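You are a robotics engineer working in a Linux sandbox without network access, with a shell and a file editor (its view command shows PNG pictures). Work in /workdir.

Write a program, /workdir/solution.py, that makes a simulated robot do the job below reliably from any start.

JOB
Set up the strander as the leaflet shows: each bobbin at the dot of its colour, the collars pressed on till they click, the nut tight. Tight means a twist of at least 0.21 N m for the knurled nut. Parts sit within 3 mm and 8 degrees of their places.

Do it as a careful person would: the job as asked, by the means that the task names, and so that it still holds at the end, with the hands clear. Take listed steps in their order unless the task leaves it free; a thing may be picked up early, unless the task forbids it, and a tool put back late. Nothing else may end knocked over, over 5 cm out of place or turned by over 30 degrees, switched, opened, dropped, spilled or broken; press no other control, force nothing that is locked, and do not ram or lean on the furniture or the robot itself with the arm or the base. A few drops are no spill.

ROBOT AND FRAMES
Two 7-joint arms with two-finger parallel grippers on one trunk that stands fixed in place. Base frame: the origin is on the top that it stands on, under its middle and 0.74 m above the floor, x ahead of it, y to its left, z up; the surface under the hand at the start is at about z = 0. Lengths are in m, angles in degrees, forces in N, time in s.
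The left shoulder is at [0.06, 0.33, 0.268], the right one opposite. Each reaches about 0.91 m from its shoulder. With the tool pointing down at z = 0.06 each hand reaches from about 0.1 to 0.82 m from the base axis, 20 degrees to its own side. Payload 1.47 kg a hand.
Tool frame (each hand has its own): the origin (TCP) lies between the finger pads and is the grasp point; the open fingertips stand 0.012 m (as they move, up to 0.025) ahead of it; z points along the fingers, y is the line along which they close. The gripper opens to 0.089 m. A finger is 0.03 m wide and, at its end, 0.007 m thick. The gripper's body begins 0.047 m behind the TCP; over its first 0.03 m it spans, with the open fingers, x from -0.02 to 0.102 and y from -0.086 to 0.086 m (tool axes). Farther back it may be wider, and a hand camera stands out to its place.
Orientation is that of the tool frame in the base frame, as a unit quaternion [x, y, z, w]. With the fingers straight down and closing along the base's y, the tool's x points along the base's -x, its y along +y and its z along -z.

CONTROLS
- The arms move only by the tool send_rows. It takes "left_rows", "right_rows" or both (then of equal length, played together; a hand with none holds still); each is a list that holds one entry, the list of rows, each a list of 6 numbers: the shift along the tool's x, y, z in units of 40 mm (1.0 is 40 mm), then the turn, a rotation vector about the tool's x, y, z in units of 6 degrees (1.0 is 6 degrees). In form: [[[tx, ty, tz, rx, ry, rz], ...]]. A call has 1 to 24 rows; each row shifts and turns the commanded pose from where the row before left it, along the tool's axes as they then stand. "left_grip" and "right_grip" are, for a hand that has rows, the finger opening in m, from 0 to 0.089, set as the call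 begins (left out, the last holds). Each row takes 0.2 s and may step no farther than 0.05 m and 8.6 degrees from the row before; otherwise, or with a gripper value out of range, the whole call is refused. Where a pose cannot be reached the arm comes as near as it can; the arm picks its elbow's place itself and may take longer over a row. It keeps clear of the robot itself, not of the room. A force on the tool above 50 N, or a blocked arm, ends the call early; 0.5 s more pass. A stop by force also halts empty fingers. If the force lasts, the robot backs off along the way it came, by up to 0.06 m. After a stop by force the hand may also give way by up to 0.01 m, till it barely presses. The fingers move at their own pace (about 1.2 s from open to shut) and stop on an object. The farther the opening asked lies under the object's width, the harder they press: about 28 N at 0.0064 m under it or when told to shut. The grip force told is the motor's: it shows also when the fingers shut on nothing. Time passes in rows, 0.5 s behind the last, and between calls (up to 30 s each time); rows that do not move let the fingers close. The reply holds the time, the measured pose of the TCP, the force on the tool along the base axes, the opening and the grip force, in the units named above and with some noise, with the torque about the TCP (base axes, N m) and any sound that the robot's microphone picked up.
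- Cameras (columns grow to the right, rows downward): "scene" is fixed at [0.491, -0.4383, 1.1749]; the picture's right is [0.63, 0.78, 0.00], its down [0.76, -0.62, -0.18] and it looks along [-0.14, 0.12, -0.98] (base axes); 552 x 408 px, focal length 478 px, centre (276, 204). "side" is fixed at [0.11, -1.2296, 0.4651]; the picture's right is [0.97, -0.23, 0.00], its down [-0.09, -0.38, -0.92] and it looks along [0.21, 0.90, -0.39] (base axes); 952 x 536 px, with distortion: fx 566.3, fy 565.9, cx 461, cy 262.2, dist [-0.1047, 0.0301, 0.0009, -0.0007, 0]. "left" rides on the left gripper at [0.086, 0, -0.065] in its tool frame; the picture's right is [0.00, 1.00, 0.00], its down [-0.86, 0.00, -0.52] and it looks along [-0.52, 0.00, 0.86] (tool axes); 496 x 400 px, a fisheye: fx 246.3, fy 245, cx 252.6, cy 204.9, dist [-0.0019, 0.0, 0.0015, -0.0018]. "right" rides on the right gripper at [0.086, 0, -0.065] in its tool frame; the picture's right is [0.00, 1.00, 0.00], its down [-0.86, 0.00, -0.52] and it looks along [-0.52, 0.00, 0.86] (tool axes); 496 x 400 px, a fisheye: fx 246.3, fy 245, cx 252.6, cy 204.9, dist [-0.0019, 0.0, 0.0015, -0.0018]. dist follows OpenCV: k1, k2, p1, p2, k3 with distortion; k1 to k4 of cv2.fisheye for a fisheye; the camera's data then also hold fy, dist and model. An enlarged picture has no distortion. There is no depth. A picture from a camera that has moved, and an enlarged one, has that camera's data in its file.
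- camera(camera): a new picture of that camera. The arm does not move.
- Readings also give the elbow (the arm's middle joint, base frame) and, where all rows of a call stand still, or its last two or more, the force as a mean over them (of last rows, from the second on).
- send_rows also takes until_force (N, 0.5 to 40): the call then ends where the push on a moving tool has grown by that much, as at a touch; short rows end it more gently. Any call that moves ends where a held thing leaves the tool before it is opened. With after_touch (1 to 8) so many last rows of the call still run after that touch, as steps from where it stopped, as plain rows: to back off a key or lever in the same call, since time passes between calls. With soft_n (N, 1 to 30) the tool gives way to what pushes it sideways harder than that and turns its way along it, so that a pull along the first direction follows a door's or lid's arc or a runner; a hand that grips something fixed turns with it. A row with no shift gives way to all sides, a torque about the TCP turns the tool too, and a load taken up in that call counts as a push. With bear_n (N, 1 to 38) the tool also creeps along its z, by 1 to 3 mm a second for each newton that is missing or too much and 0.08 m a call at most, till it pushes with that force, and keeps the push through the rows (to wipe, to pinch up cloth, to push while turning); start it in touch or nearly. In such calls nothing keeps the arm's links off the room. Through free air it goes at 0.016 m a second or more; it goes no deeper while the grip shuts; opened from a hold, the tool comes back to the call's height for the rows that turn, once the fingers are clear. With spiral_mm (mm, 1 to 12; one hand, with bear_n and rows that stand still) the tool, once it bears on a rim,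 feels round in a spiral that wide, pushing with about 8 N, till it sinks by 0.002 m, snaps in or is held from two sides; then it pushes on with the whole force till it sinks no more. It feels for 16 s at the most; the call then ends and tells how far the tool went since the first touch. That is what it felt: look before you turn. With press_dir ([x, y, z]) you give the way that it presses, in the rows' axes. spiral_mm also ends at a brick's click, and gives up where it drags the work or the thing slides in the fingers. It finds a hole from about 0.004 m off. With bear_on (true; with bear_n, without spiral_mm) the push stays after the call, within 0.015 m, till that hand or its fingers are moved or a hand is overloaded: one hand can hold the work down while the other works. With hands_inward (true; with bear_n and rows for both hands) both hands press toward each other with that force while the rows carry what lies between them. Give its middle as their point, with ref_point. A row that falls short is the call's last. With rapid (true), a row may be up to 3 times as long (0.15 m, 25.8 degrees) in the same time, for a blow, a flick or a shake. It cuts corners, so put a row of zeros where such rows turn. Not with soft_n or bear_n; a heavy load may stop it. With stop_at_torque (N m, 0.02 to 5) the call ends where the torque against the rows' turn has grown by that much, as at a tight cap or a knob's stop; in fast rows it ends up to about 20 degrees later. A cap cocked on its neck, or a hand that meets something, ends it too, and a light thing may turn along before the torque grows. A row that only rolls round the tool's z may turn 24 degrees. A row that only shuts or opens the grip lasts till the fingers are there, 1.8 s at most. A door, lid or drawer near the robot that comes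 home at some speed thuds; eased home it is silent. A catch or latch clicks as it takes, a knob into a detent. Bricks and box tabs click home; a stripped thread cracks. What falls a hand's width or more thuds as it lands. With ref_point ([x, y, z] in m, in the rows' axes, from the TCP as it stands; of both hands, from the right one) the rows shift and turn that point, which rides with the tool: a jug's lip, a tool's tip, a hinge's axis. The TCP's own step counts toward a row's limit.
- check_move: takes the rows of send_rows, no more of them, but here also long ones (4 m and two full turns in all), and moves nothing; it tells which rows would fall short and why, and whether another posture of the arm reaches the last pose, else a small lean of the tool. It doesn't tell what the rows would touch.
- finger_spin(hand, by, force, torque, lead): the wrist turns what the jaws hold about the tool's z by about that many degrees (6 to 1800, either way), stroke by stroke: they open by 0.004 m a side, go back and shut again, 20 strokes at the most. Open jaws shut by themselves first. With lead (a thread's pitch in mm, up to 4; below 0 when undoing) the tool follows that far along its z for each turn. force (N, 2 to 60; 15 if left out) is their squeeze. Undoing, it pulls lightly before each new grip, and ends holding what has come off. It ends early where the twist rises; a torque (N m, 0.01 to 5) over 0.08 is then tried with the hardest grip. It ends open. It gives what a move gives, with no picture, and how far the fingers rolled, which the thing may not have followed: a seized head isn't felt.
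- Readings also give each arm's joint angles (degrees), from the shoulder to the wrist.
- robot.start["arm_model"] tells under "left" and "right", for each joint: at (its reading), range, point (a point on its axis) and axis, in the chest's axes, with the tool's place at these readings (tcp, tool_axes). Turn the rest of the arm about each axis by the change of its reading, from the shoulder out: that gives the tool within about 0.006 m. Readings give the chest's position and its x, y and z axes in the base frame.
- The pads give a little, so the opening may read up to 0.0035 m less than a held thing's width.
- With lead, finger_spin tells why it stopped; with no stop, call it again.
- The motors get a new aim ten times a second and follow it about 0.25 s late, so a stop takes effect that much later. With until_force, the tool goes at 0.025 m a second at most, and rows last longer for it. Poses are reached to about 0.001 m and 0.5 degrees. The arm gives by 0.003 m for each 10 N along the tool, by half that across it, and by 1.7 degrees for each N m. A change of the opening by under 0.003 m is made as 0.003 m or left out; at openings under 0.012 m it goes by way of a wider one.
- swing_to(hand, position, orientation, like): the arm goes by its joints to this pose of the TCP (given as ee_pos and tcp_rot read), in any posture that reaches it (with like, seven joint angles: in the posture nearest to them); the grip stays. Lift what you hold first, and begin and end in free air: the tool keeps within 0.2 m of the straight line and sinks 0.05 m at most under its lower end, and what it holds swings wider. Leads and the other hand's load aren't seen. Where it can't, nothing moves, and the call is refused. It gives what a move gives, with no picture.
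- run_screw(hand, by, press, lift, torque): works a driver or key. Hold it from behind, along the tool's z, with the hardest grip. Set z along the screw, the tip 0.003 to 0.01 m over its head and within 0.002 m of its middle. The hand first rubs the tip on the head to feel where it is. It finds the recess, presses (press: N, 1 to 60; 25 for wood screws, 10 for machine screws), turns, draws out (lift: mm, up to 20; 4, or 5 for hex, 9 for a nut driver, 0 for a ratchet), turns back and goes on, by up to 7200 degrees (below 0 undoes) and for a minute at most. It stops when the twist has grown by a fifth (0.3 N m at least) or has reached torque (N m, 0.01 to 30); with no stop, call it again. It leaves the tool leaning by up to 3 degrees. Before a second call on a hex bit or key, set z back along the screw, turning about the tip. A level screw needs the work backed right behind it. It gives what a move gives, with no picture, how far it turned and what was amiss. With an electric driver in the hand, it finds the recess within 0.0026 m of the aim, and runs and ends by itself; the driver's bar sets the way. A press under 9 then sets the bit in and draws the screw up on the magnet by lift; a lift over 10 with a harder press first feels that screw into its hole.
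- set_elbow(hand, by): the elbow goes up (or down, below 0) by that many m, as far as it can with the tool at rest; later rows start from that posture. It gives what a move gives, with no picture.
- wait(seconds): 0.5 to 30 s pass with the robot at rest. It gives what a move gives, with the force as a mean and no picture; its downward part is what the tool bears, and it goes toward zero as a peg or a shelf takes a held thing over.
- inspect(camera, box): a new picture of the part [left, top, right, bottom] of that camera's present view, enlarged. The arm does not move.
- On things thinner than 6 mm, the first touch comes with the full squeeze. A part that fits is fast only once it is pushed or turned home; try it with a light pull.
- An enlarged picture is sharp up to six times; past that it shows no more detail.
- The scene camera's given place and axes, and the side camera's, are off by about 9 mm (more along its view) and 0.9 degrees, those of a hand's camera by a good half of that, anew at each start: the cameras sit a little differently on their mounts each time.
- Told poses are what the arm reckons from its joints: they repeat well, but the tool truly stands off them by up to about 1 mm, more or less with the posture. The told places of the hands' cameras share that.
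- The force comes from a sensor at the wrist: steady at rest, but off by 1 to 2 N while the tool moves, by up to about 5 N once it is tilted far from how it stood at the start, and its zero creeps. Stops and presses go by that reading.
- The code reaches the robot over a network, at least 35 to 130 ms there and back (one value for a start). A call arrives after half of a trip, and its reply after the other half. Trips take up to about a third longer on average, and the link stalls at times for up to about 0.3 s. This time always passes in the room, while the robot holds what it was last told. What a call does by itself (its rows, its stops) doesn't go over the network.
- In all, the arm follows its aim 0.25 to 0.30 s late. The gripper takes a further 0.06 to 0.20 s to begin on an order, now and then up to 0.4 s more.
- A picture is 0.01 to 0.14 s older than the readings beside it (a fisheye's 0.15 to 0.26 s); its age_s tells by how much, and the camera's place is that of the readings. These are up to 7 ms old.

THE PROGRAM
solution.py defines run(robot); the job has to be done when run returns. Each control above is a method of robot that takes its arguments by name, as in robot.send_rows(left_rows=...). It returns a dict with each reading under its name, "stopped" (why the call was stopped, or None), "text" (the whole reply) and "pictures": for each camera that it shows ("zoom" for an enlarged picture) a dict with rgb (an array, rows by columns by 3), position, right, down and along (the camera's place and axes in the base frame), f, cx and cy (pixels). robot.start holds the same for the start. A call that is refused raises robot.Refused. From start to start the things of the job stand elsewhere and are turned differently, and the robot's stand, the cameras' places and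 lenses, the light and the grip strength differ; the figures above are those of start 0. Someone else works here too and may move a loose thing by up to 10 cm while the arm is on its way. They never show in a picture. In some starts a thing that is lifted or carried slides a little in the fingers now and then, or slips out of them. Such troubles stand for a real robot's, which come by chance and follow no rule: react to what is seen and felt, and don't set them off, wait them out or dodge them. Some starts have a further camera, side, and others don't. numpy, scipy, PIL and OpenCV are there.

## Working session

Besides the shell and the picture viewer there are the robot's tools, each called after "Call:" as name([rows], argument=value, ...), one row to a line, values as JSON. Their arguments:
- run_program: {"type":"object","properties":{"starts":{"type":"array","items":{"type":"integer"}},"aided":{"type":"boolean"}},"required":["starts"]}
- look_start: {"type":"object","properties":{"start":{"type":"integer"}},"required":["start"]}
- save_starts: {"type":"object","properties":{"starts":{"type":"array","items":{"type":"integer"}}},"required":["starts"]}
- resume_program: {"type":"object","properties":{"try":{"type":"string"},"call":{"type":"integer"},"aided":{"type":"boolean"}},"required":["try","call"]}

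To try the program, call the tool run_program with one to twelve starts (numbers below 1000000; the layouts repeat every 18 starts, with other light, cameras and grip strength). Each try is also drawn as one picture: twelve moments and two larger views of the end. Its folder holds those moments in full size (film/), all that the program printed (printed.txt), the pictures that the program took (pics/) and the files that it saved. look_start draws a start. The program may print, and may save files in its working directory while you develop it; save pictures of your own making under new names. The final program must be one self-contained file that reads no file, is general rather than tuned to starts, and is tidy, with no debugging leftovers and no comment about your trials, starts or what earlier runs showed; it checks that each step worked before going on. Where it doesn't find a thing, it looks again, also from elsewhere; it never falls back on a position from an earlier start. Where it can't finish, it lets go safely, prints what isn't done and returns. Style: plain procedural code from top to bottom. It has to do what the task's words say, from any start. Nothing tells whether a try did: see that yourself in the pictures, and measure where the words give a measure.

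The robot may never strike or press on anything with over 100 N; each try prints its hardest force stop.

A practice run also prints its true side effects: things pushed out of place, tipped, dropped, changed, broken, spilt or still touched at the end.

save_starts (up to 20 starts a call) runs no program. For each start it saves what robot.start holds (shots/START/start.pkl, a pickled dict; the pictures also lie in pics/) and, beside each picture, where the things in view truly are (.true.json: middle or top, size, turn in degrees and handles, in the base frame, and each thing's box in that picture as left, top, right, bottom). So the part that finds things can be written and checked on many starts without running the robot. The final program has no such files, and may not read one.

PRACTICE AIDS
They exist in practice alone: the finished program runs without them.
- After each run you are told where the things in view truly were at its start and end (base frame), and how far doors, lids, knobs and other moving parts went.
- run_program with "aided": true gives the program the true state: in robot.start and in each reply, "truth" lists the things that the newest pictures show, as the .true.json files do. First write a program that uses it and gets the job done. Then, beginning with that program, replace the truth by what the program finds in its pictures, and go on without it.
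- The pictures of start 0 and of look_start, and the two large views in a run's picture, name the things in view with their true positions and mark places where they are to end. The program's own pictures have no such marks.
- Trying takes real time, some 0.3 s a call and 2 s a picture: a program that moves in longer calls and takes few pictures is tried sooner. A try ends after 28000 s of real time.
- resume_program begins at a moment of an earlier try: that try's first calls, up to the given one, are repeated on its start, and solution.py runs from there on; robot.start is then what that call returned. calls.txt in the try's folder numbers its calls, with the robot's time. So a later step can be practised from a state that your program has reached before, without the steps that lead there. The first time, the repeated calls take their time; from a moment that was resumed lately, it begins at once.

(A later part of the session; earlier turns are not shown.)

```bash
cd /workdir; ls; wc -l src/*.py; cat src/f_work.py
```

```text
dev
pics
runs
shots
solution.py
src
start0
tab.py
  159 src/a_head.py
  197 src/b_see.py
  324 src/c_room.py
  347 src/d_plan.py
  182 src/e_learn.py
  591 src/f_work.py
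 1800 total
# ---------------------------------------------------------------- choosing how to carry a part

def upright_grips(kind):
    """The ways to hold a standing part, as stances in its own frame and ordered by heading, and their prices."""
    shape = KINDS[kind]
    heading, lean, on_pad = grid(np.arange(0, 360, 15), LEANS, [-0.011, -0.006, 0, 0.006, 0.011]).T
    height = shape.tips + (0.015 + on_pad * np.sign(lean)) * np.abs(np.sin(np.radians(lean)))
    anchor = np.column_stack([on_pad, 0 * lean, np.full(len(lean), fingertip(shape.width))])
    position = np.outer(height, UP) - np.einsum("nij,nj->ni", tool_axes(heading, lean), anchor)
    prices = (lean / 15) ** 2 + (on_pad / 0.007) ** 4 + (150 * (height - shape.tips)) ** 2
    if kind == "bridge":
        off_line = np.abs(wrap(heading, 180))
        prices = np.where((off_line <= 15) & (lean >= -30), prices + off_line / 15, np.inf)
    return np.column_stack([position, heading, lean]), np.where(height < shape.height - 0.005, prices, np.inf)


def side_grips(kind):
    """The same for a toppled part; the fingers' corners clear the bench whether it lies or stands."""
    shape = KINDS[kind]
    heading, lying_lean = grid([0, 180], SIDE_LEANS).T
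    lean = lying_lean + LYING * level(heading)[:, 0]
    steep, flat = np.cos(np.radians(lean)), np.abs(np.sin(np.radians(lean)))
    past_axis = np.minimum(shape.radius - 0.002 - 0.015 * np.abs(steep), 0.007 * flat)
    off_middle = np.maximum(0.002 + 0.015 * flat - shape.height / 2, -0.007 * np.abs(steep)) * np.clip(3 * steep, -1, 1)
    tips = np.column_stack([past_axis, 0 * lean, shape.height / 2 + off_middle])
    position = tips - tool_axes(heading, lean)[..., 2] * fingertip(shape.width)
    return np.column_stack([position, heading, lean]), np.abs(lying_lean) / 40


def grips_for(part):
    return side_grips(part.kind) if part.pitch else upright_grips(part.kind)


def holding(part, grips, turn=0):
    """The stances of a tool that has these grips on a part."""
    origin, axes = part_frames(part, np.r_[part.foot, part.yaw + turn])
    heading, lean = grips[..., 3:4], grips[..., 4:]
    lean = wrap(lean - part.pitch * np.cos(np.radians(heading)))
    return np.concatenate([origin + grips[..., :3] @ axes.T, heading + part.yaw + turn, lean], -1)


def grip_on(frame, hand):
    """The tool's stance in a part's frame."""
    (origin, axes), (position, hand_axes) = frame, tool(hand)
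    return stance_of(((position - origin) @ axes, axes.T @ hand_axes))


def headroom(part):
    """How far the hand goes straight up from a grip on this part, with it or without it."""
    shape = KINDS[part.kind]
    if part.place is not None:
        return max(shape.entry - shape.seat, shape.height - shape.tips) + 0.02
    return CARRY_Z + 0.003


def wide_open(part):
    return KINDS[part.kind].width + 0.01


def grip_costs(hand, part, prices, maps, grips=None):
    stances = holding(part, grips_for(part)[0] if grips is None else grips)
    return stance_costs(hand, stances, prices, wide_open(part), headroom(part), maps)


def however_turned(costs, kind):
    """For each grip, the least cost of the grips that are the same on a part that is turned."""
    symmetry = KINDS[kind].symmetry
    return np.tile(costs.reshape(symmetry, -1).min(0), symmetry)


def gap_to(part, hand):
    """How near a part comes to the axis of this hand's shoulder."""
    return apart(placed(part_points(part.kind), part_frames(part)), job.shoulder[hand]).min()


def free_spots(part, heights):
    """Places on the bench with room for a part, those on its way to the strander first."""
    inner = cv2.erode(job.bench, np.uint8(ring(0, 0.03, 0.01)))
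    corner, spots = job.bench_points[0, 0, :2], []
    yaws = np.arange(0, 180, 30) if part.kind == "bridge" else [0]
    for foot, yaw in itertools.product(job.bench_points[::5, ::5][inner[::5, ::5] > 0], yaws):
        points = placed(part_points(part.kind), (foot, yawed(yaw)))
        cells = np.clip(np.int32((points[:, :2] - corner) / 0.01 + 0.5), 0, len(inner) - 1)
        if inner[cells[:, 1], cells[:, 0]].all() and overlap(heights, points) <= 0:
            spots.append(new_part(part.kind, foot, yaw, part.colour))
    return sorted(spots, key=lambda spot: apart(spot.foot, part.foot) + 1.5 * apart(spot.foot, job.strander.centre))


def plan(parts, seat):
    """The best (part, hand, costs by grip, goal): to the seat, or first to a spot that is handier."""
    kind, (grips, prices) = seat.kind, grips_for(seat)
    upright = np.where((np.abs(grips[:, 4]) <= STEEPEST_SEATING) & (prices < 5), prices, np.inf)
    maps = {hand: height_maps(hand) for hand in HANDS}
    seating = {hand: however_turned(grip_costs(hand, seat, upright, maps[hand]), kind) for hand in HANDS}
    takes = []
    for part, hand in itertools.product(parts, HANDS):
        variety = seat.setbacks * (job.random.random(len(prices)) + 2 * job.random.random())
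        hemmed_in = np.inf if gap_to(part, other(hand)) < PARKED_RADIUS + MARGINS[1] else 0
        takes.append((part, hand, grip_costs(hand, part, prices + variety + hemmed_in, height_maps(hand, part))))
    best = min(((part, hand, costs + seating[hand], seat) for part, hand, costs in takes), key=lambda way: way[2].min())
    part, hand, taking = min(takes, key=lambda take: take[2].min())
    least = taking.min() + min(costs.min() for costs in seating.values()) + RELAY_PRICE
    if best[2].min() > least:
        handy = however_turned(np.where(taking < taking.min() + 3, RELAY_PRICE, np.inf), kind)
        for spot in free_spots(part, maps[hand][-1])[:200]:
            costs = taking + however_turned(grip_costs(hand, spot, handy, maps[hand]), kind)
            if costs.min() < best[2].min():
                costs += min(grip_costs(then, spot, seating[then], maps[then]).min() for then in HANDS)
            if costs.min() < best[2].min():
                best = (part, hand, costs, spot)
            if best[2].min() < least + 1:
                break
    return best


def plan_righting(part):
    """The like for a toppled part: to a spot with a quarter turn toward upright, or first to one where that can be."""
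    (grips, prices), maps = grips_for(part), {hand: height_maps(hand, part) for hand in HANDS}
    turns = range(0, 360, 30) if part.pitch == UPSIDE_DOWN else [0]
    twins = [new_part(part.kind, part.foot, part.yaw + turn, part.colour, part.pitch) for turn in turns]
    takes = [(twin, hand, grip_costs(hand, twin, prices + job.random.random(len(prices)), maps[hand]))
             for twin, hand in itertools.product(twins, HANDS)]
    erecting = np.where(np.abs(grips[:, 4]) <= max(SIDE_LEANS), RELAY_PRICE, np.inf)
    best = (part, HANDS[0], np.full(len(grips), np.inf), None)
    for spot in free_spots(part, maps[min(takes, key=lambda take: take[2].min())[1]][-1])[:120:3]:
        off_robot = apart(spot.foot, np.clip(spot.foot, job.shoulder["right"], job.shoulder["left"]))
        price = 4 * apart(spot.foot, part.foot) + 12 * max(0.25 - off_robot, 0)
        for pitch, yaw in itertools.product({part.pitch - LYING, LYING}, range(0, 360, 30)):
            goal = new_part(part.kind, spot.foot, yaw, part.colour, pitch)
            putting = {hand: grip_costs(hand, goal, price, maps[hand], grips) for hand in HANDS}
            onward = min((costs + erecting).min() for costs in putting.values()) if pitch else 0
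            ways = [(twin, hand, costs + putting[hand] + onward, goal) for twin, hand, costs in takes]
            best = min([best, *ways], key=lambda way: way[2].min())
    part.yaw = best[0].yaw
    return part, *best[1:]


def find(seat):
    """A loose part for this seat, just seen from above; one that has fallen comes first."""
    unvisited = list(lookouts())
    for _ in range(len(unvisited) + 10):
        known = like(seat)
        fallen = [part for part in known if part.pitch or part.foot[2] > 0]
        if fallen:
            part, seen = fallen[0], examine(fallen[0])
        elif known:
            part, hand, costs, _ = plan(known, seat)
            heading = holding(part, grips_for(part)[0])[costs.argmin(), 3]
            look_at(part.foot, 0.27, heading=heading, preferred=[hand] if np.isfinite(costs.min()) else HANDS)
            seen = next((new for new in like(seat) if new is not part and apart(new.foot, part.foot) < 0.015), None)
            in_doubt = seat.setbacks if seen else any(listed is part for listed in job.loose)
            if in_doubt and is_round(part):
                seen = examine(seen or part) or seen
        elif unvisited:
            with contextlib.suppress(Setback):
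                search(seat, unvisited.pop(0))
            continue
        else:
            break
        strike_off(part)
        if seen:
            return seen
        unvisited.insert(0, part.foot)
    raise Setback(f"the {name_of(seat)} is not to be found")


# ---------------------------------------------------------------- taking and setting down

def part_close_up(hand, kind, frame):
    (origin, axes), shape = frame, KINDS[kind]
    radius = 0.07 if kind == "bridge" else shape.radius + 0.014
    return close_up(hand, origin + axes[:, 2] * shape.height * 0.7, radius)


def measure(hand, part, spread):
    """[x, y, z, yaw] of a part near where it is expected, from a close-up; None if it is not there."""
    view = part_close_up(hand, part.kind, part_frames(part))
    if part.pitch:
        sureness, seen = fit_pose(view, part, 0.0006)
        return np.r_[seen.foot, seen.yaw] if sureness > 0.25 else None
    fit, share = fit_part(view, part, spread)
    return fit if share > 0.6 else None


def grasp(hand, part, stance):
    """Go straight down to a stance and shut the fingers on the part."""
    width = KINDS[part.kind].width
    if move(hand, [stance], 0.005, until_force=6):
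        raise Setback(f"the fingers met something beside the {name_of(part)}")
    set_jaws(hand, width - 0.008)
    if abs(jaws(hand) - width) > 0.0035:
        set_jaws(hand, wide_open(part))
        raise Setback(f"the fingers missed the {name_of(part)}")


def hold(hand, part):
    """Note that a hand holds a part that it has centred between its fingers."""
    position, axes = tool(hand)
    part.foot = part.foot + axes[:, 1] * ((position - part.foot) @ axes[:, 1]) * (1, 1, 0)
    job.held = SimpleNamespace(hand=hand, part=part, grip=grip_on(part_frames(part), hand))


def take(hand, part, costs):
    """Pick a part off the bench by the cheapest grip that the arm can get to, drawing it from under the arm's base."""
    rise, maps = headroom(part), height_maps(hand, part)
    park(other(hand))
    set_jaws(hand, wide_open(part))
    grips, _ = grips_for(part)
    grip = grips[go_to_best(hand, holding(part, grips), costs, rise, maps)]
    fit = measure(hand, part, (0.002, 0.002, 0))
    if fit is None or apart(fit, part.foot) > 0.006:
        raise Setback(f"the {name_of(part)} is not where it was")
    turn = part.yaw - fit[3] if part.kind == "plate" else 0
    part.foot, part.yaw = fit[:3], fit[3]
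    stance = holding(part, grip, turn)
    glide(hand, [raised(stance, rise)], 0.001)
    if not in_reach(hand, np.linspace(raised(stance, rise), stance, 4)):
        raise Setback(f"the {hand} hand does not reach down to the {name_of(part)}")
    grasp(hand, part, stance)
    strike_off(part)
    hold(hand, part)
    if gap_to(part, hand) < OVERHANG_RADIUS + MARGINS[-1]:
        points = placed(part_points(part.kind), part_frames(part))
        shifts = grid(*[np.arange(-0.06, 0.061, 0.005)] * 2, [0.008])
        shift = shifts[(length(shifts) + 5 * np.maximum(overlap(maps[-1], points + shifts[:, None]), 0)).argmin()]
        glide(hand, [raised(stance, shift[2]), stance + np.r_[shift, 0, 0]])
    lift(hand, stance[2] + rise)
    if not is_round(part):
        check_grip()


def touch_stances(point):
    """Stances in which the shut fingertips touch a point from above."""
    heading, lean = grid(np.arange(0, 360, 15), np.arange(-50, 51, 10)).T
    edge = np.column_stack([-0.015 * np.sign(lean), 0 * lean, np.full(len(lean), fingertip(0.0))])
    return np.column_stack([point - np.einsum("nij,nj->ni", tool_axes(heading, lean), edge), heading, lean])


def slide_out(part):
    """Draw a part out of a nook with the shut fingertips on its top; a lying one best lengthwise, lest it roll."""
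    shape, (_, prices) = KINDS[part.kind], grips_for(part)
    maps, ways = {hand: height_maps(hand, part) for hand in HANDS}, []
    offsets = shape.radius * grid([-0.5, 0], [-0.5, 0, 0.5], [0]) * (part.pitch != LYING)
    for turn, distance in grid(np.arange(0, 360, 30), [0.03, 0.06, 0.09]):
        direction, rolling = part.yaw + turn, (part.pitch == LYING) * abs(level(turn)[1])
        shifts = np.linspace(0, distance, 7)[:, None] * level(direction)
        track = placed(part_points(part.kind), part_frames(part)) + shifts[1:, None]
        if all(overlap(maps[hand][0], track).max() > 0.001 for hand in HANDS):
            continue
        end = new_part(part.kind, part.foot + shifts[-1], part.yaw, part.colour, part.pitch)
        then = min(grip_costs(hand, end, np.where(prices < 3, prices, np.inf), maps[hand]).min() for hand in HANDS)
        touches = placed(offsets, (part.foot + stature(part) * UP, yawed(direction)))
        stances = np.concatenate([touch_stances(touch) for touch in touches])
        off_centre = np.repeat(length(offsets / shape.radius - (-0.5, 0, 0)), len(stances) // len(offsets))
        for hand in HANDS:
            costs = then + 20 * distance + 8 * rolling + (stances[:, 4] / 30) ** 2 + 3 * off_centre
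            for shift in shifts[::2]:
                costs = stance_costs(hand, stances + np.r_[shift, 0, 0], costs, 0.0, 0.05, maps[hand])
            ways.append((costs.min(), hand, stances, costs, shifts[-1]))
    cost, hand, stances, costs, shift = min(ways, key=lambda way: way[0], default=[np.inf] * 5)
    if not np.isfinite(cost):
        raise Setback(f"no hand can get at the {name_of(part)}")
    park(other(hand))
    set_jaws(hand, 0.0)
    stance = stances[go_to_best(hand, stances, costs, 0.05, maps[hand])]
    glide(hand, [raised(stance, 0.02)], 0.001)
    if abs(lower(hand, stance)) > 0.004:
        raise Setback(f"the {name_of(part)} is not under the fingertips")
    position, axes = job.aim[hand]
    bear_down(hand, 5, [STILL] + rows_along(job.aim[hand], [stance_of((position + shift, axes))], 0.005))
    part.foot = part.foot + shift
    lift(hand, stance[2] + 0.05)


def check_grip():
    """See how the part sits in the fingers now."""
    hand, part, grip = job.held.hand, job.held.part, job.held.grip
    shape, (position, axes) = KINDS[part.kind], tool(hand)
    if abs(jaws(hand) - shape.width) > 0.0035:
        raise Setback(f"the {name_of(part)} is no longer between the pads")
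    own = axes @ tool_axes(grip[3], grip[4]).T
    foot = position - own @ grip[:3]

    def frames_for(guesses):
        tipped = Rotation.from_rotvec(np.outer(guesses[:, 2], axes[:, 1]), degrees=True).as_matrix()
        turned = tipped @ own @ yawed(guesses[:, 3])
        slid = guesses[:, :2] @ np.array([-UP, axes[:, 1]])
        return foot + slid + (shape.tips + 0.006) * (own[:, 2] - turned[..., 2]), turned

    def fit_within(slide, tip, turn):
        spread = (slide, 0.0005, tip, 0 if is_round(part) else turn)
        return fit_outline(view, edges, frames_for, np.zeros(4), spread, 0.002)

    view = part_close_up(hand, part.kind, (foot, own))
    edges = outline(part.kind, bearing((view.position - foot) @ own))
    kept, slipped = fit_within(0.0007, 0.7, 0.3), fit_within(0.003, 2, 2 if part.kind == "plate" else 0.3)
    fit, share = kept if kept[1] > slipped[1] else slipped
    if share < 0.65:
        fit, share = fit_within(0.003, 6, 4)
    if share < 0.5:
        raise Setback(f"the {name_of(part)} sits askew in the fingers")
    origin, turned = frames_for(np.where(np.abs(fit) > (0.001, 0.001, 2, 1), fit, 0)[None])
    job.held.grip = grip_on((origin[0], turned[0]), hand)


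def bear_down(hand, force, rows=(STILL,) * 3, **options):
    """Push straight down with a force through these rows; tell what was felt and heard."""
    reply = send(hand, list(rows), bear_n=force, press_dir=(-UP @ tool(hand)[1]).tolist(), **options)
    job.aim[hand] = tool(hand)
    return reply["text"]


def lower(hand, home, force=5):
    """Go down toward a stance, giving way sideways, till something bears; tell how far above it that is."""
    below = stance_of(job.aim[hand])
    below[2] = home[2] - 0.004
    move(hand, [below], 0.003, until_force=force, soft_n=2)
    job.aim[hand] = tool(hand)
    return tool(hand)[0][2] - home[2]


def slide_on(hand, seat, home):
    """Lower the held part on to its seat, feeling for the way in if it catches; tell if it got there."""
    travel = KINDS[seat.kind].entry - KINDS[seat.kind].seat
    glide(hand, [raised(home, 0.005 + travel)], 0.0005)
    left = lower(hand, home)
    if left > travel - 0.004:
        bear_down(hand, 8, spiral_mm=4)
        left = lower(hand, home)
    if 0.004 < left < travel - 0.004:
        left = lower(hand, home, 10)
    return left < 0.004


def carry(goal):
    """Bring the held part over a goal, turned as suits the arm."""
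    hand, grip, maps = job.held.hand, job.held.grip, height_maps(job.held.hand)
    turns = np.zeros(1) if goal.pitch else np.arange(0, 360, 360 / KINDS[goal.kind].symmetry)
    stances = np.array([holding(goal, grip, turn) for turn in turns])
    costs = stance_costs(hand, stances, turning(hand, stances), wide_open(goal), headroom(goal), maps)
    load = (part_points(goal.kind) - 0.01 * UP - grip[:3]) @ tool_axes(grip[3], grip[4])
    goal.yaw += turns[go_to_best(hand, stances, costs, headroom(goal), maps, load)]


def release(goal):
    hand, home = job.held.hand, holding(goal, job.held.grip)
    set_jaws(hand, wide_open(goal))
    job.held = None
    lift(hand, home[2] + headroom(goal))


def set_down(spot):
    """Set the held part down on the bench."""
    carry(spot)
    hand, home = job.held.hand, holding(spot, job.held.grip)
    glide(hand, [raised(home, 0.02)])
    if lower(hand, home) > 0.015:
        raise Setback(f"something is in the way of the {name_of(spot)}")
    job.loose.append(spot)
    release(spot)


def put_on(seat):
    """Put the held part on its seat."""
    hand = job.held.hand
    seat.foot = seat.place + job.strander.shift[hand]
    carry(seat)
    for _ in range(4):
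        grip = job.held.grip
        check_grip()
        if np.abs(wrap(job.held.grip[3:] - grip[3:])).max() > 5:
            carry(seat)
            continue
        home = holding(seat, job.held.grip)
        glide(hand, [raised(home, headroom(seat))])
        if slide_on(hand, seat, home):
            return release(seat)
        lift(hand, home[2] + headroom(seat))
    raise Setback(f"the {name_of(seat)} does not go on")


def is_seated(hand, seat, sunk=0.0):
    """Whether a close-up shows the part on its seat, or so far under it."""
    part = new_part(seat.kind, seat.place + job.strander.shift[hand] - sunk * UP, seat.yaw)
    fit = measure(hand, part, (0.0007, 0.0007, 0.002))
    return fit is not None and apart(fit, part.foot) < 0.0025 and abs(fit[2] - part.foot[2]) < 0.0025


def turning(hand, stances):
    """The price of turning the hand to these stances."""
    return np.abs(wrap(stances[:, 3] - stance_of(job.aim[hand])[3])) / 360


def press_home(hand, collar):
    """Press a collar down with the shut fingertips, easing off what pushes sideways; tell if it clicked."""
    top = collar.place + job.strander.shift[hand] + (KINDS["collar"].height + 0.001) * UP
    maps, stances = height_maps(hand), touch_stances(top)
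    costs = stance_costs(hand, stances, (stances[:, 4] / 8) ** 2 + turning(hand, stances), 0.0, 0.02, maps)
    set_jaws(hand, 0.0)
    stance = stances[go_to_best(hand, stances, costs, 0.02, maps)]
    glide(hand, [raised(stance, 0.004)], 0.001)
    unloaded, clicked = force_on(hand), False
    for push in (10, 18, 25, 30, 34, 38):
        position, axes = job.aim[hand]
        eased = position + (force_on(hand) - unloaded) * (1, 1, 0) * SIDEWAYS_GIVE
        easing = rows_along(job.aim[hand], [stance_of((eased, axes))], 0.01)
        clicked = "snap" in bear_down(hand, push, easing + [STILL] * 2)
        if clicked:
            break
    lift(hand, stance[2] + 0.02)
    return clicked


def reach_for(seat, dearest):
    """Bring an open hand over the part on a seat; tell the hand and its stance for a grip of at most this price."""
    (grips, prices), rise = grips_for(seat), headroom(seat)
    prices = np.where(prices <= dearest, prices, np.inf)
    maps = {hand: height_maps(hand) for hand in HANDS}
    costs = {hand: grip_costs(hand, seat, prices, maps[hand]) for hand in HANDS}
    hand = min(HANDS, key=lambda hand: costs[hand].min() + (hand in job.parked))
    seat.foot = seat.place + job.strander.shift[hand]
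    stances = holding(seat, grips)
    park(other(hand))
    set_jaws(hand, wide_open(seat))
    return hand, stances[go_to_best(hand, stances, costs[hand] + turning(hand, stances), rise, maps[hand])]


def pull_at(collar):
    """Try a collar that did not click with a light pull; one that comes off is taken to be upside down."""
    hand, stance = reach_for(collar, 5)
    glide(hand, [raised(stance, 0.02)], 0.001)
    grasp(hand, collar, stance)
    hold(hand, new_part("collar", collar.foot, stance[3], pitch=UPSIDE_DOWN))
    fast = "force" in (move(hand, [raised(stance, 0.008)], 0.001, until_force=5, soft_n=2) or "")
    if fast:
        set_jaws(hand, wide_open(collar))
        job.held = None
    lift(hand, stance[2] + headroom(collar))
    if not fast:
        raise Setback("the collar does not click this way up")


def tighten(nut):
    """Run the nut down its thread till the twist has risen."""
    hand, stance = reach_for(nut, 0)
    glide(hand, [stance], 0.0005)
    for _ in range(8):
        reply = call("finger_spin", hand=hand, by=1800, lead=THREAD_PITCH_MM, torque=NUT_TORQUE)
        job.aim[hand] = tool(hand)
        if reply["stopped"]:
            break
    lift(hand, stance[2] + headroom(nut))
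    if "torque asked" not in (reply["stopped"] or "") or not is_seated(hand, nut, THREAD_TRAVEL):
        raise Setback("the nut is not tight")
    nut.foot[2] -= THREAD_TRAVEL


def fill(seat):
    """Bring a part to its seat unless it is there, by way of other spots if need be; tell which hand saw it."""
    if seat.setbacks:
        hand = hover(seat.place, 0.24, 30)
        depths = np.linspace(0, THREAD_TRAVEL, 3) if seat.kind == "nut" else [0.0]
        if any(is_seated(hand, seat, sunk) for sunk in depths):
            return hand
    for _ in range(8):
        part = find(seat)
        part, hand, costs, goal = plan_righting(part) if part.pitch else plan([part], seat)
        if not np.isfinite(costs.min()):
            slide_out(part)
            continue
        take(hand, part, costs)
        if goal is not seat:
            set_down(goal)
            continue
        put_on(seat)
        if not is_seated(hand, seat):
            raise Setback(f"the {name_of(seat)} is not on its seat")
        return hand
    raise Setback(f"the {name_of(seat)} does not come within reach")


def mount(seat):
    hand = fill(seat)
    if seat.kind == "collar" and not press_home(hand, seat):
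        pull_at(seat)
    if seat.kind == "nut":
        tighten(seat)
    job.seated.append(seat)


def recover():
    """Put down what a hand still holds, or look where it has fallen."""
    if not job.held:
        return
    hand, part, grip = job.held.hand, job.held.part, job.held.grip
    stance = stance_of(tool(hand))
    part.yaw += stance[3] - holding(part, grip)[3]
    part.foot = (part.foot + stance[:3] - holding(part, grip)[:3]) * (1, 1, 0)
    if abs(jaws(hand) - KINDS[part.kind].width) > 0.0035:
        job.held = None
        set_jaws(hand, wide_open(part))
        return search(part, part.foot)
    maps, spots = height_maps(hand), []
    points = placed(part_points(part.kind), part_frames(part))
    if overlap(maps[0], points) <= 0.001 and on_bench(points).all():
        spots.append((grip_costs(hand, part, 0, maps, grip[None])[0], part))
    for spot, yaw in itertools.product(free_spots(part, maps[-1])[:60], range(0, 360, 60)):
        spot = new_part(part.kind, spot.foot, spot.yaw + yaw * is_round(part), part.colour, part.pitch)
        price = job.random.random() + 4 * apart(spot.foot, part.foot)
        spots.append((grip_costs(hand, spot, price, maps, grip[None])[0], spot))
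    if not spots:
        raise Setback(f"there is no room to put the {name_of(part)} down")
    set_down(min(spots, key=lambda spot: spot[0])[1])


def new_seat(kind, place, yaw=0.0, colour=None):
    seat = new_part(kind, place + KINDS[kind].seat * UP, yaw, colour)
    seat.place = seat.foot.copy()
    return seat


def seats_by_step():
    """The leaflet's steps, each as the seats that it fills."""
    centre, yaw = job.strander.centre, job.strander.yaw
    return [[new_seat("bobbin", spindle(number), colour=colour) for colour, number in spindles_by_colour().items()],
            [new_seat("collar", spindle(number)) for number in range(6)],
            [new_seat("plate", centre, yaw + 30)], [new_seat("nut", centre)],
            [new_seat("bridge", centre, yaw)], [new_seat("die", centre)]]


def prepare():
    """Learn where things are and what is to be done."""
    get_bearings()
    for hand in sorted(HANDS, key=lambda hand: apart(job.shoulder[hand], job.strander.centre)):
        park(other(hand))
        calibrate(hand)
    take_stock()
    job.steps = seats_by_step()


def assemble():
    """Fill the seats step by step; a seat that keeps giving trouble waits till the others of its step are filled."""
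    for step in job.steps:
        while step:
            seat = step[0]
            try:
                recover()
                mount(seat)
                step.pop(0)
            except job.mishaps as mishap:
                seat.setbacks += 1
                if seat.setbacks > MOST_SETBACKS:
                    raise
                print(f"Trying again: {mishap}.")
                if seat.setbacks % 2 == 0:
                    step.append(step.pop(0))


def withdraw():
    """Let go of what is still held, low over something that bears it, and take the hands away."""
    with contextlib.suppress(*job.mishaps):
        recover()
    if job.held:
        hand, stance = job.held.hand, stance_of(job.aim[job.held.hand])
        lower(hand, raised(stance, -stance[2]))
        set_jaws(hand, wide_open(job.held.part))
        job.held = None
    for hand in sorted(job.aim, key=lambda hand: hand in job.parked):
        try:
            park(hand)
        except job.mishaps:
            with contextlib.suppress(*job.mishaps):
                lift(hand, PARK_Z)


def run(robot):
    chest = np.array(robot.start["chest position"])
    vars(job).update(
        robot=robot, mishaps=(Setback, robot.Refused), readings=dict(robot.start), random=np.random.default_rng(0),
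        shoulder={hand: chest + robot.start["arm_model"][hand]["point"][0] for hand in HANDS},
        mount={hand: np.zeros(6) for hand in HANDS}, gain={}, lens={}, aim={}, parked=set(), snags=[],
        bench=0, wall=None, dots=[], loose=[], seated=[], held=None, steps=None)
    try:
        prepare()
        assemble()
        print("The strander is set up.")
    except (*job.mishaps, ValueError, cv2.error) as mishap:
        undone = [name_of(seat) for step in job.steps for seat in step] if job.steps else ["all of the job"]
        print(f"Giving up: {mishap}. Not done: {', '.join(undone)}.")
    if job.wall:
        withdraw()
```

```bash
cd /workdir; cat src/a_head.py src/e_learn.py
```

```text
"""Set up the strander: bobbins, collars, lay plate, knurled nut, die bridge, closing die.

The hand cameras are calibrated on the strander's dots. Parts are found by colour and measured by
their outlines, on the bench, in the fingers and on their seats. Grasps and paths are chosen on a
height map of the bench.

Lengths are in m, angles in degrees. A stance is [x, y, z, heading, lean] of the tool: heading is
the bearing of its camera side, lean tips the fingers toward that side. A frame is (origin, axes).
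"""
import contextlib
import itertools
from types import SimpleNamespace

import cv2
import numpy as np
from scipy.optimize import least_squares, linear_sum_assignment
from scipy.spatial.transform import Rotation

HANDS = ("left", "right")
UP = np.array([0.0, 0.0, 1.0])
STILL = [0.0] * 6
NO_LOAD = np.zeros((0, 3))

# The arms
UPPER_ARM, FOREARM, FOREARM_KINK, WRIST_OFFSET, TOOL_LENGTH = 0.2977, 0.351, 0.226, 0.076, 0.247
SHORTEST_SPANS, LONGEST_SPAN, LEAST_BEND, WIDEST_TWIST = (0.11, 0.17), 0.643, 0.15, 155
CAMERA_AT = np.array([0.086, 0.0, -0.065])
SIDEWAYS_GIVE, PARKED_RADIUS, MOTOR_RADIUS = 0.0002, 0.145, 0.065
OVERHANG_RADIUS, SHOULDER_RADIUS, SHOULDER_Z = 0.078, 0.135, 0.17
CARRY_Z, PARK_Z, UPRIGHT_ARM_REACH = 0.062, 0.36, 0.472
BULGES = (0, -0.05, 0.05, -0.1, 0.1, -0.2, 0.2)
LEANS, STEEPEST_SEATING, RELAY_PRICE = (-42, -30, -20, -10, 0, 10, 20, 30, 42, 55), 20, 4
MOST_SETBACKS = 8
SIDE_LEANS = (-40, -32, -25, -10, 0, 10, 25, 50, 58, 65)

# Views of the dots, as the wrist's twist, distance, slant from the tool's axis and shift sideways
CALIBRATION_VIEWS = ((0, 0.36, 15, 0), (70, 0.24, 0, 0.09), (140, 0.2, 25, 0), (60, 0.33, 35, -0.08),
                     (-60, 0.3, 32, 0.08), (-135, 0.2, 22, 0), (-60, 0.24, 0, -0.09))

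# Views of a point of the bench, as further distance, further slant and price
FALLBACK_VIEWS = ((0, 0, 0), (0.08, 0, 1), (0.08, 20, 4), (0.16, -10, 5))

# The height maps
MAP_STEP, MAP_CELLS, MARGINS = 0.002, 1200, (0.002, 0.006, 0.02)

# The strander and the leaflet
DISC_RADIUS, DISC_Z, DOT_RING, SPINDLE_RING, POST_OFFSET = 0.12, 0.038, 0.046, 0.0875, 0.138
BASE_HALF, BASE_Z = (0.159, 0.069), 0.012
BOARD_WIDTH, BOARD_RUN, BOARD_RISE, BOARD_FOOT = 0.42, 0.149, 0.26, 0.185
THREAD_PITCH_MM, THREAD_TRAVEL, NUT_TORQUE = 1.25, 0.0075, 0.32

# The parts. width: between the pads; tips: fingertips over the part's foot; entry and seat: the foot's height where it
# meets the strander and where it rests; rims: (radius, height) of the circles seen from above; barrels: (radius, from
# height, to height) of what is seen from the side, from the foot up.
KINDS = {
    "bobbin": SimpleNamespace(
        radius=0.026, height=0.050, width=0.052, tips=0.018, entry=0.105, seat=0.040, symmetry=24,
        rims=[(0.0133, 0.05), (0.0233, 0.05)],
        barrels=[(0.026, 0.0, 0.003), (0.0247, 0.003, 0.047), (0.026, 0.047, 0.05)]),
    "collar": SimpleNamespace(
        radius=0.012, height=0.016, width=0.024, tips=0.004, entry=0.105, seat=0.091, symmetry=24,
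        rims=[(0.0047, 0.016), (0.011, 0.016), (0.012, 0.015)], barrels=[(0.012, 0.0, 0.016)]),
    "plate": SimpleNamespace(
        radius=0.046, height=0.018, width=0.029, tips=0.008, entry=0.163, seat=0.125, symmetry=6,
        rims=[(0.015, 0.018), (0.046, 0.005)], barrels=[(0.046, 0.0, 0.005)]),
    "nut": SimpleNamespace(
        radius=0.014, height=0.021, width=0.028, tips=0.007, entry=0.163, seat=0.1505, symmetry=24,
        rims=[(0.0046, 0.021), (0.0131, 0.021), (0.014, 0.02)], barrels=[(0.012, 0.0, 0.008), (0.014, 0.008, 0.021)]),
    "bridge": SimpleNamespace(
        radius=0.021, height=0.015, width=0.042, tips=0.003, entry=0.207, seat=0.185, symmetry=2,
        rims=[(0.01235, 0.015)], barrels=[]),
    "die": SimpleNamespace(
        radius=0.012, height=0.021, width=0.024, tips=0.011, entry=0.200, seat=0.192, symmetry=24,
        rims=[(0.0059, 0.0205), (0.0107, 0.021), (0.012, 0.0195)], barrels=[(0.012, 0.0, 0.021)]),
}
BRIDGE_HALF_LENGTH, EYELET_RING = 0.15, 0.036
UPRIGHT, LYING, UPSIDE_DOWN = 0, 90, 180

# Colours in a picture that is balanced on the bench's wood
COLOURS = {
    "wood": (160, 120, 75), "paper": (228, 212, 188), "base": (30, 95, 135), "disc": (147, 133, 116),
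    "collar": (211, 102, 44), "plate": (163, 37, 33), "nut": (142, 107, 43), "bridge": (219, 154, 35),
    "die": (147, 133, 116), "red": (178, 51, 47), "blue": (58, 82, 143), "yellow": (228, 173, 40),
    "green": (62, 134, 69), "brown": (114, 72, 51), "white": (232, 215, 191),
}
DISC_CLOSE_UP = (160, 155, 143)
BOBBIN_COLOURS = ("red", "blue", "yellow", "green", "brown", "white")

job = SimpleNamespace()


class Setback(Exception):
    """A step did not work out."""


# ---------------------------------------------------------------- geometry

def wrap(angle, period=360):
    return (angle + period / 2) % period - period / 2


def bearing(vector):
    return np.degrees(np.arctan2(vector[..., 1], vector[..., 0]))


def level(angle):
    """Level unit vectors at these bearings."""
    angle = np.radians(angle)
    return np.stack([np.cos(angle), np.sin(angle), np.zeros_like(angle)], -1)


def yawed(angle):
    """Upright axes whose x has this bearing."""
    x = level(angle)
    return np.stack([x, np.cross(UP, x), np.broadcast_to(UP, x.shape)], -1)


def tool_axes(heading, lean):
    ahead, lean = level(heading), np.radians(lean)[..., None]
    x = ahead * np.cos(lean) + UP * np.sin(lean)
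    z = ahead * np.sin(lean) - UP * np.cos(lean)
    return np.stack([x, np.cross(z, x), z], -1)


def frame_of(stance):
    return stance[..., :3], tool_axes(stance[..., 3], stance[..., 4])


def stance_of(frame):
    position, axes = frame
    lean = np.degrees(np.arctan2(axes[2, 0], -axes[2, 2]))
    return np.r_[position, bearing(axes[:, 1]) + 90, lean]


def placed(points, frame):
    """Points given in a frame, or in each of many, in the base frame."""
    origin, axes = frame
    return origin[..., None, :] + points @ np.swapaxes(axes, -1, -2)


def length(vectors):
    return np.linalg.norm(vectors, axis=-1)


def square_to(axis, vector):
    """The unit vector along the part of a vector that is square to a unit axis."""
    vector = vector - axis * (axis * vector).sum(-1, keepdims=True)
    return vector / length(vector)[..., None]


def apart(a, b):
    """Level distance."""
    return length(np.asarray(a)[..., :2] - np.asarray(b)[..., :2])


def grid(*ranges):
    return np.stack(np.meshgrid(*ranges, indexing="ij"), -1).reshape(-1, len(ranges)).astype(float)


# ---------------------------------------------------------------- getting to know the bench

def get_bearings():
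    """Find the strander, the leaflet and the wall roughly, turning the hands in place if need be."""
    cameras, pictures = ("scene", *HANDS), job.robot.start["pictures"]
    job.gain = {camera: balance(camera, pictures[camera]) for camera in cameras}
    views = [as_view(camera, pictures[camera]) for camera in cameras]
    for hand in HANDS:
        job.aim[hand] = position, axes = tool(hand)
        job.lens[hand] = lens = as_view(hand, pictures[hand])
        lens.on_tool = (axes.T @ (lens.told[0] - position), axes.T @ lens.told[1])
    for twist in (90, 0, -90, None):
        score, centre, yaw = max(map(strander_in, views), key=lambda match: match[0])
        job.strander = SimpleNamespace(centre=centre, yaw=yaw, shift={})
        if score > 0.17 and find_leaflet(views):
            break
        if twist is None:
            raise Setback("the strander and its leaflet are not in sight")
        for hand in HANDS:
            start = stance_of(job.aim[hand])
            azimuth = bearing(start[:3] - job.shoulder[hand])
            twists = np.linspace(wrap(start[3] - azimuth), twist, 12)
            glide(hand, np.array([[*start[:3], azimuth + step, 0] for step in twists]))
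        views += [take_picture(camera) for camera in cameras]
    for view in views:
        note_bench(view)
    job.wall = wall_body()
    job.overviews = views


def rebalance(hand, views):
    """Correct a hand camera's gain by the grey between the dots in these views; tell by how much."""
    between = dot_places(job.strander.centre, job.strander.yaw + 30)[None]
    greys = [sample(view.image, project(mounted(view, job.mount[hand]), between)) for view in views]
    correction = np.float32(DISC_CLOSE_UP / np.median(greys, (0, 1, 2)))
    job.gain[hand] = job.gain[hand] * correction
    for view in job.overviews:
        if view.camera == hand:
            view.image *= correction
    return correction


def calibrate(hand):
    """Look at the dots from several sides: that tells where they are and how the camera sits on the hand."""
    strander, sightings, first = job.strander, [], not job.strander.shift
    azimuth = bearing(strander.centre - job.shoulder[hand])

    def misses(guess):
        places = dot_places(np.r_[guess[:2], 0], guess[2])
        seen = [(project(mounted(view, guess[3:]), places[number]) - pixel) * length(places[number] - view.position)
                / view.focal[0] / 0.0003 for view, number, pixel, _ in sightings]
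        return np.r_[np.ravel(seen), (guess - expected) / leeway]

    for twist, distance, slant, sideways in CALIBRATION_VIEWS:
        maps = height_maps(hand)
        stances = look_stances(strander.centre + DISC_Z * UP, distance, slant)
        stances[:, :3] += sideways * level(stances[:, 3] + 90)
        twists = wrap(stances[:, 3] - azimuth)
        costs = look_costs(hand, stances, maps) + np.abs(twists - twist) / 20
        try:
            go_to_best(hand, stances, costs, 0, maps)
        except Setback:
            continue
        if not sightings:
            job.overviews.append(take_picture(hand))
            if first:
                _, strander.centre, yaw = strander_in(job.overviews[-1])
                strander.yaw += wrap(yaw - strander.yaw, 180)
            expected = np.r_[strander.centre[:2], strander.yaw, np.zeros(6)]
            leeway = np.r_[(0.02, 0.02, 5) if first else (0.001, 0.001, 0.2), [0.005] * 3, [0.01] * 3]
        view = close_up(hand, strander.centre + DISC_Z * UP, 0.075 if sightings else 0.14)
        sightings += [(view, *dot) for dot in dots_in(view)]
        guess = least_squares(misses, expected, loss="soft_l1", x_scale=leeway).x
        job.mount[hand] = guess[3:]
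        if first:
            strander.centre, strander.yaw = np.r_[guess[:2], 0], guess[2]
        strander.shift[hand] = np.r_[guess[:2], 0] - strander.centre
    if len(sightings) < 6:
        raise Setback(f"the {hand} camera does not make out the dots")
    correction = rebalance(hand, [view for view, *_ in sightings])
    job.dots += [(number, colour * correction) for _, number, _, colour in sightings]


def spindles_by_colour():
    """The number of the spindle beside each colour's dot."""
    misses = np.zeros((6, 6))
    for number, colour in job.dots:
        misses[:, number] += length((tint([COLOURS[name] for name in BOBBIN_COLOURS]) - tint(colour)) * (1, 1, 0.1))
    counts = np.bincount([number for number, _ in job.dots], minlength=6)
    if np.count_nonzero(counts) < 5:
        raise Setback("the dots' colours cannot be made out")
    return dict(zip(BOBBIN_COLOURS, linear_sum_assignment(misses / np.maximum(counts, 1))[1]))


def note_parts(view, centre):
    """Bring the list of loose parts up to date, most exactly round a point of the bench."""
    note_bench(view)
    found, is_gone = parts_in(view, centre, 0.33)
    toppled = [part for part in job.loose if part.pitch]
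    found = [part for part in found if not any(same_place(part, lying) for lying in toppled)]
    for part in found:
        if apart(part.foot, centre) < 0.1:
            fit, _ = fit_part(view, part, (0.002, 0.002, 0))
            part.foot, part.yaw = fit[:3], fit[3]
    job.loose = found + [part for part in job.loose if part.pitch or not (
        any(same_place(part, new) for new in found) or is_gone(part))]


def like(part):
    """The loose parts of the same kind and colour."""
    return [listed for listed in job.loose if name_of(listed) == name_of(part)]


def strike_off(part):
    job.loose = [listed for listed in job.loose if listed is not part]


def take_stock():
    """Go over the first pictures again, now that the hand cameras are calibrated."""
    views = [mounted(view, job.mount[view.camera]) for view in job.overviews if view.camera in HANDS]
    find_leaflet(job.overviews)
    for view in views:
        note_parts(view, view.position + 0.15 * view.axes[:, 2])
    job.wall = wall_body()


def hover(point, distance, slant=15, heading=None, preferred=HANDS):
    """Aim the camera of the hand that can do it best down at a point; tell which hand."""
    views = [look_stances(point, distance + farther, slant + steeper) for farther, steeper, _ in FALLBACK_VIEWS]
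    stances, prices = np.concatenate(views), np.repeat([price for *_, price in FALLBACK_VIEWS], len(views[0]))
    sights = placed(CAMERA_AT[None], frame_of(stances))[:, 0] - point
    prices = np.where(apart(sights, (0, 0)) < 1.2 * sights[:, 2], prices, np.inf)
    maps = {hand: height_maps(hand) for hand in HANDS}
    costs = {hand: look_costs(hand, stances, maps[hand], heading) + prices + (hand in job.parked)
             + 6 * (hand not in preferred) for hand in HANDS}

    def least_cost(hand):
        return next((costs[hand][choice] for choice, _ in ways_to(hand, stances, costs[hand], 0, maps[hand])), np.inf)

    hand = min(HANDS, key=least_cost)
    park(other(hand))
    unwind(hand)
    go_to_best(hand, stances, costs[hand], 0, maps[hand])
    return hand


def look_at(point, distance, **wishes):
    view = take_picture(hover(point, distance, **wishes))
    note_parts(view, point)
    return view


def examine(part):
    """List how a round part stands or lies, looking from as many sides as it takes; None if that stays unclear."""
    middle, radius = part.foot + KINDS[part.kind].radius * UP, KINDS[part.kind].radius + 0.022
    for turn in (0, 75, 135, 210):
        hand = hover(middle, 0.22, 30, part.yaw + turn)
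        sureness, seen = pose_in(close_up(hand, middle, radius), part)
        if sureness > 0.51:
            job.loose = [listed for listed in job.loose if not same_place(listed, seen)] + [seen]
            return seen
        if sureness < 0.17:
            break
    return None


def search(wanted, point):
    """Look round a point of the bench for a part and, if no further one stands there, for one that has fallen over."""
    known = len(like(wanted))
    view = look_at(point, 0.34, heading=137 * wanted.setbacks if wanted.setbacks else None)
    strays = strays_in(view, point, wanted) if is_round(wanted) and len(like(wanted)) <= known else []
    for stray in strays[:3]:
        if examine(stray):
            return


def lookouts():
    """Points from which to search the bench, those near the strander first."""
    centre, backward = job.strander.centre, yawed(job.wall_yaw)
    points = centre + grid([-0.4, -0.15, 0.12], [-0.8, -0.52, -0.25, 0, 0.25, 0.52, 0.8], [0]) @ backward.T
    points = points[points[:, 0] > -0.05]
    return points[np.argsort(np.abs(apart(points, centre) - 0.25))]
```

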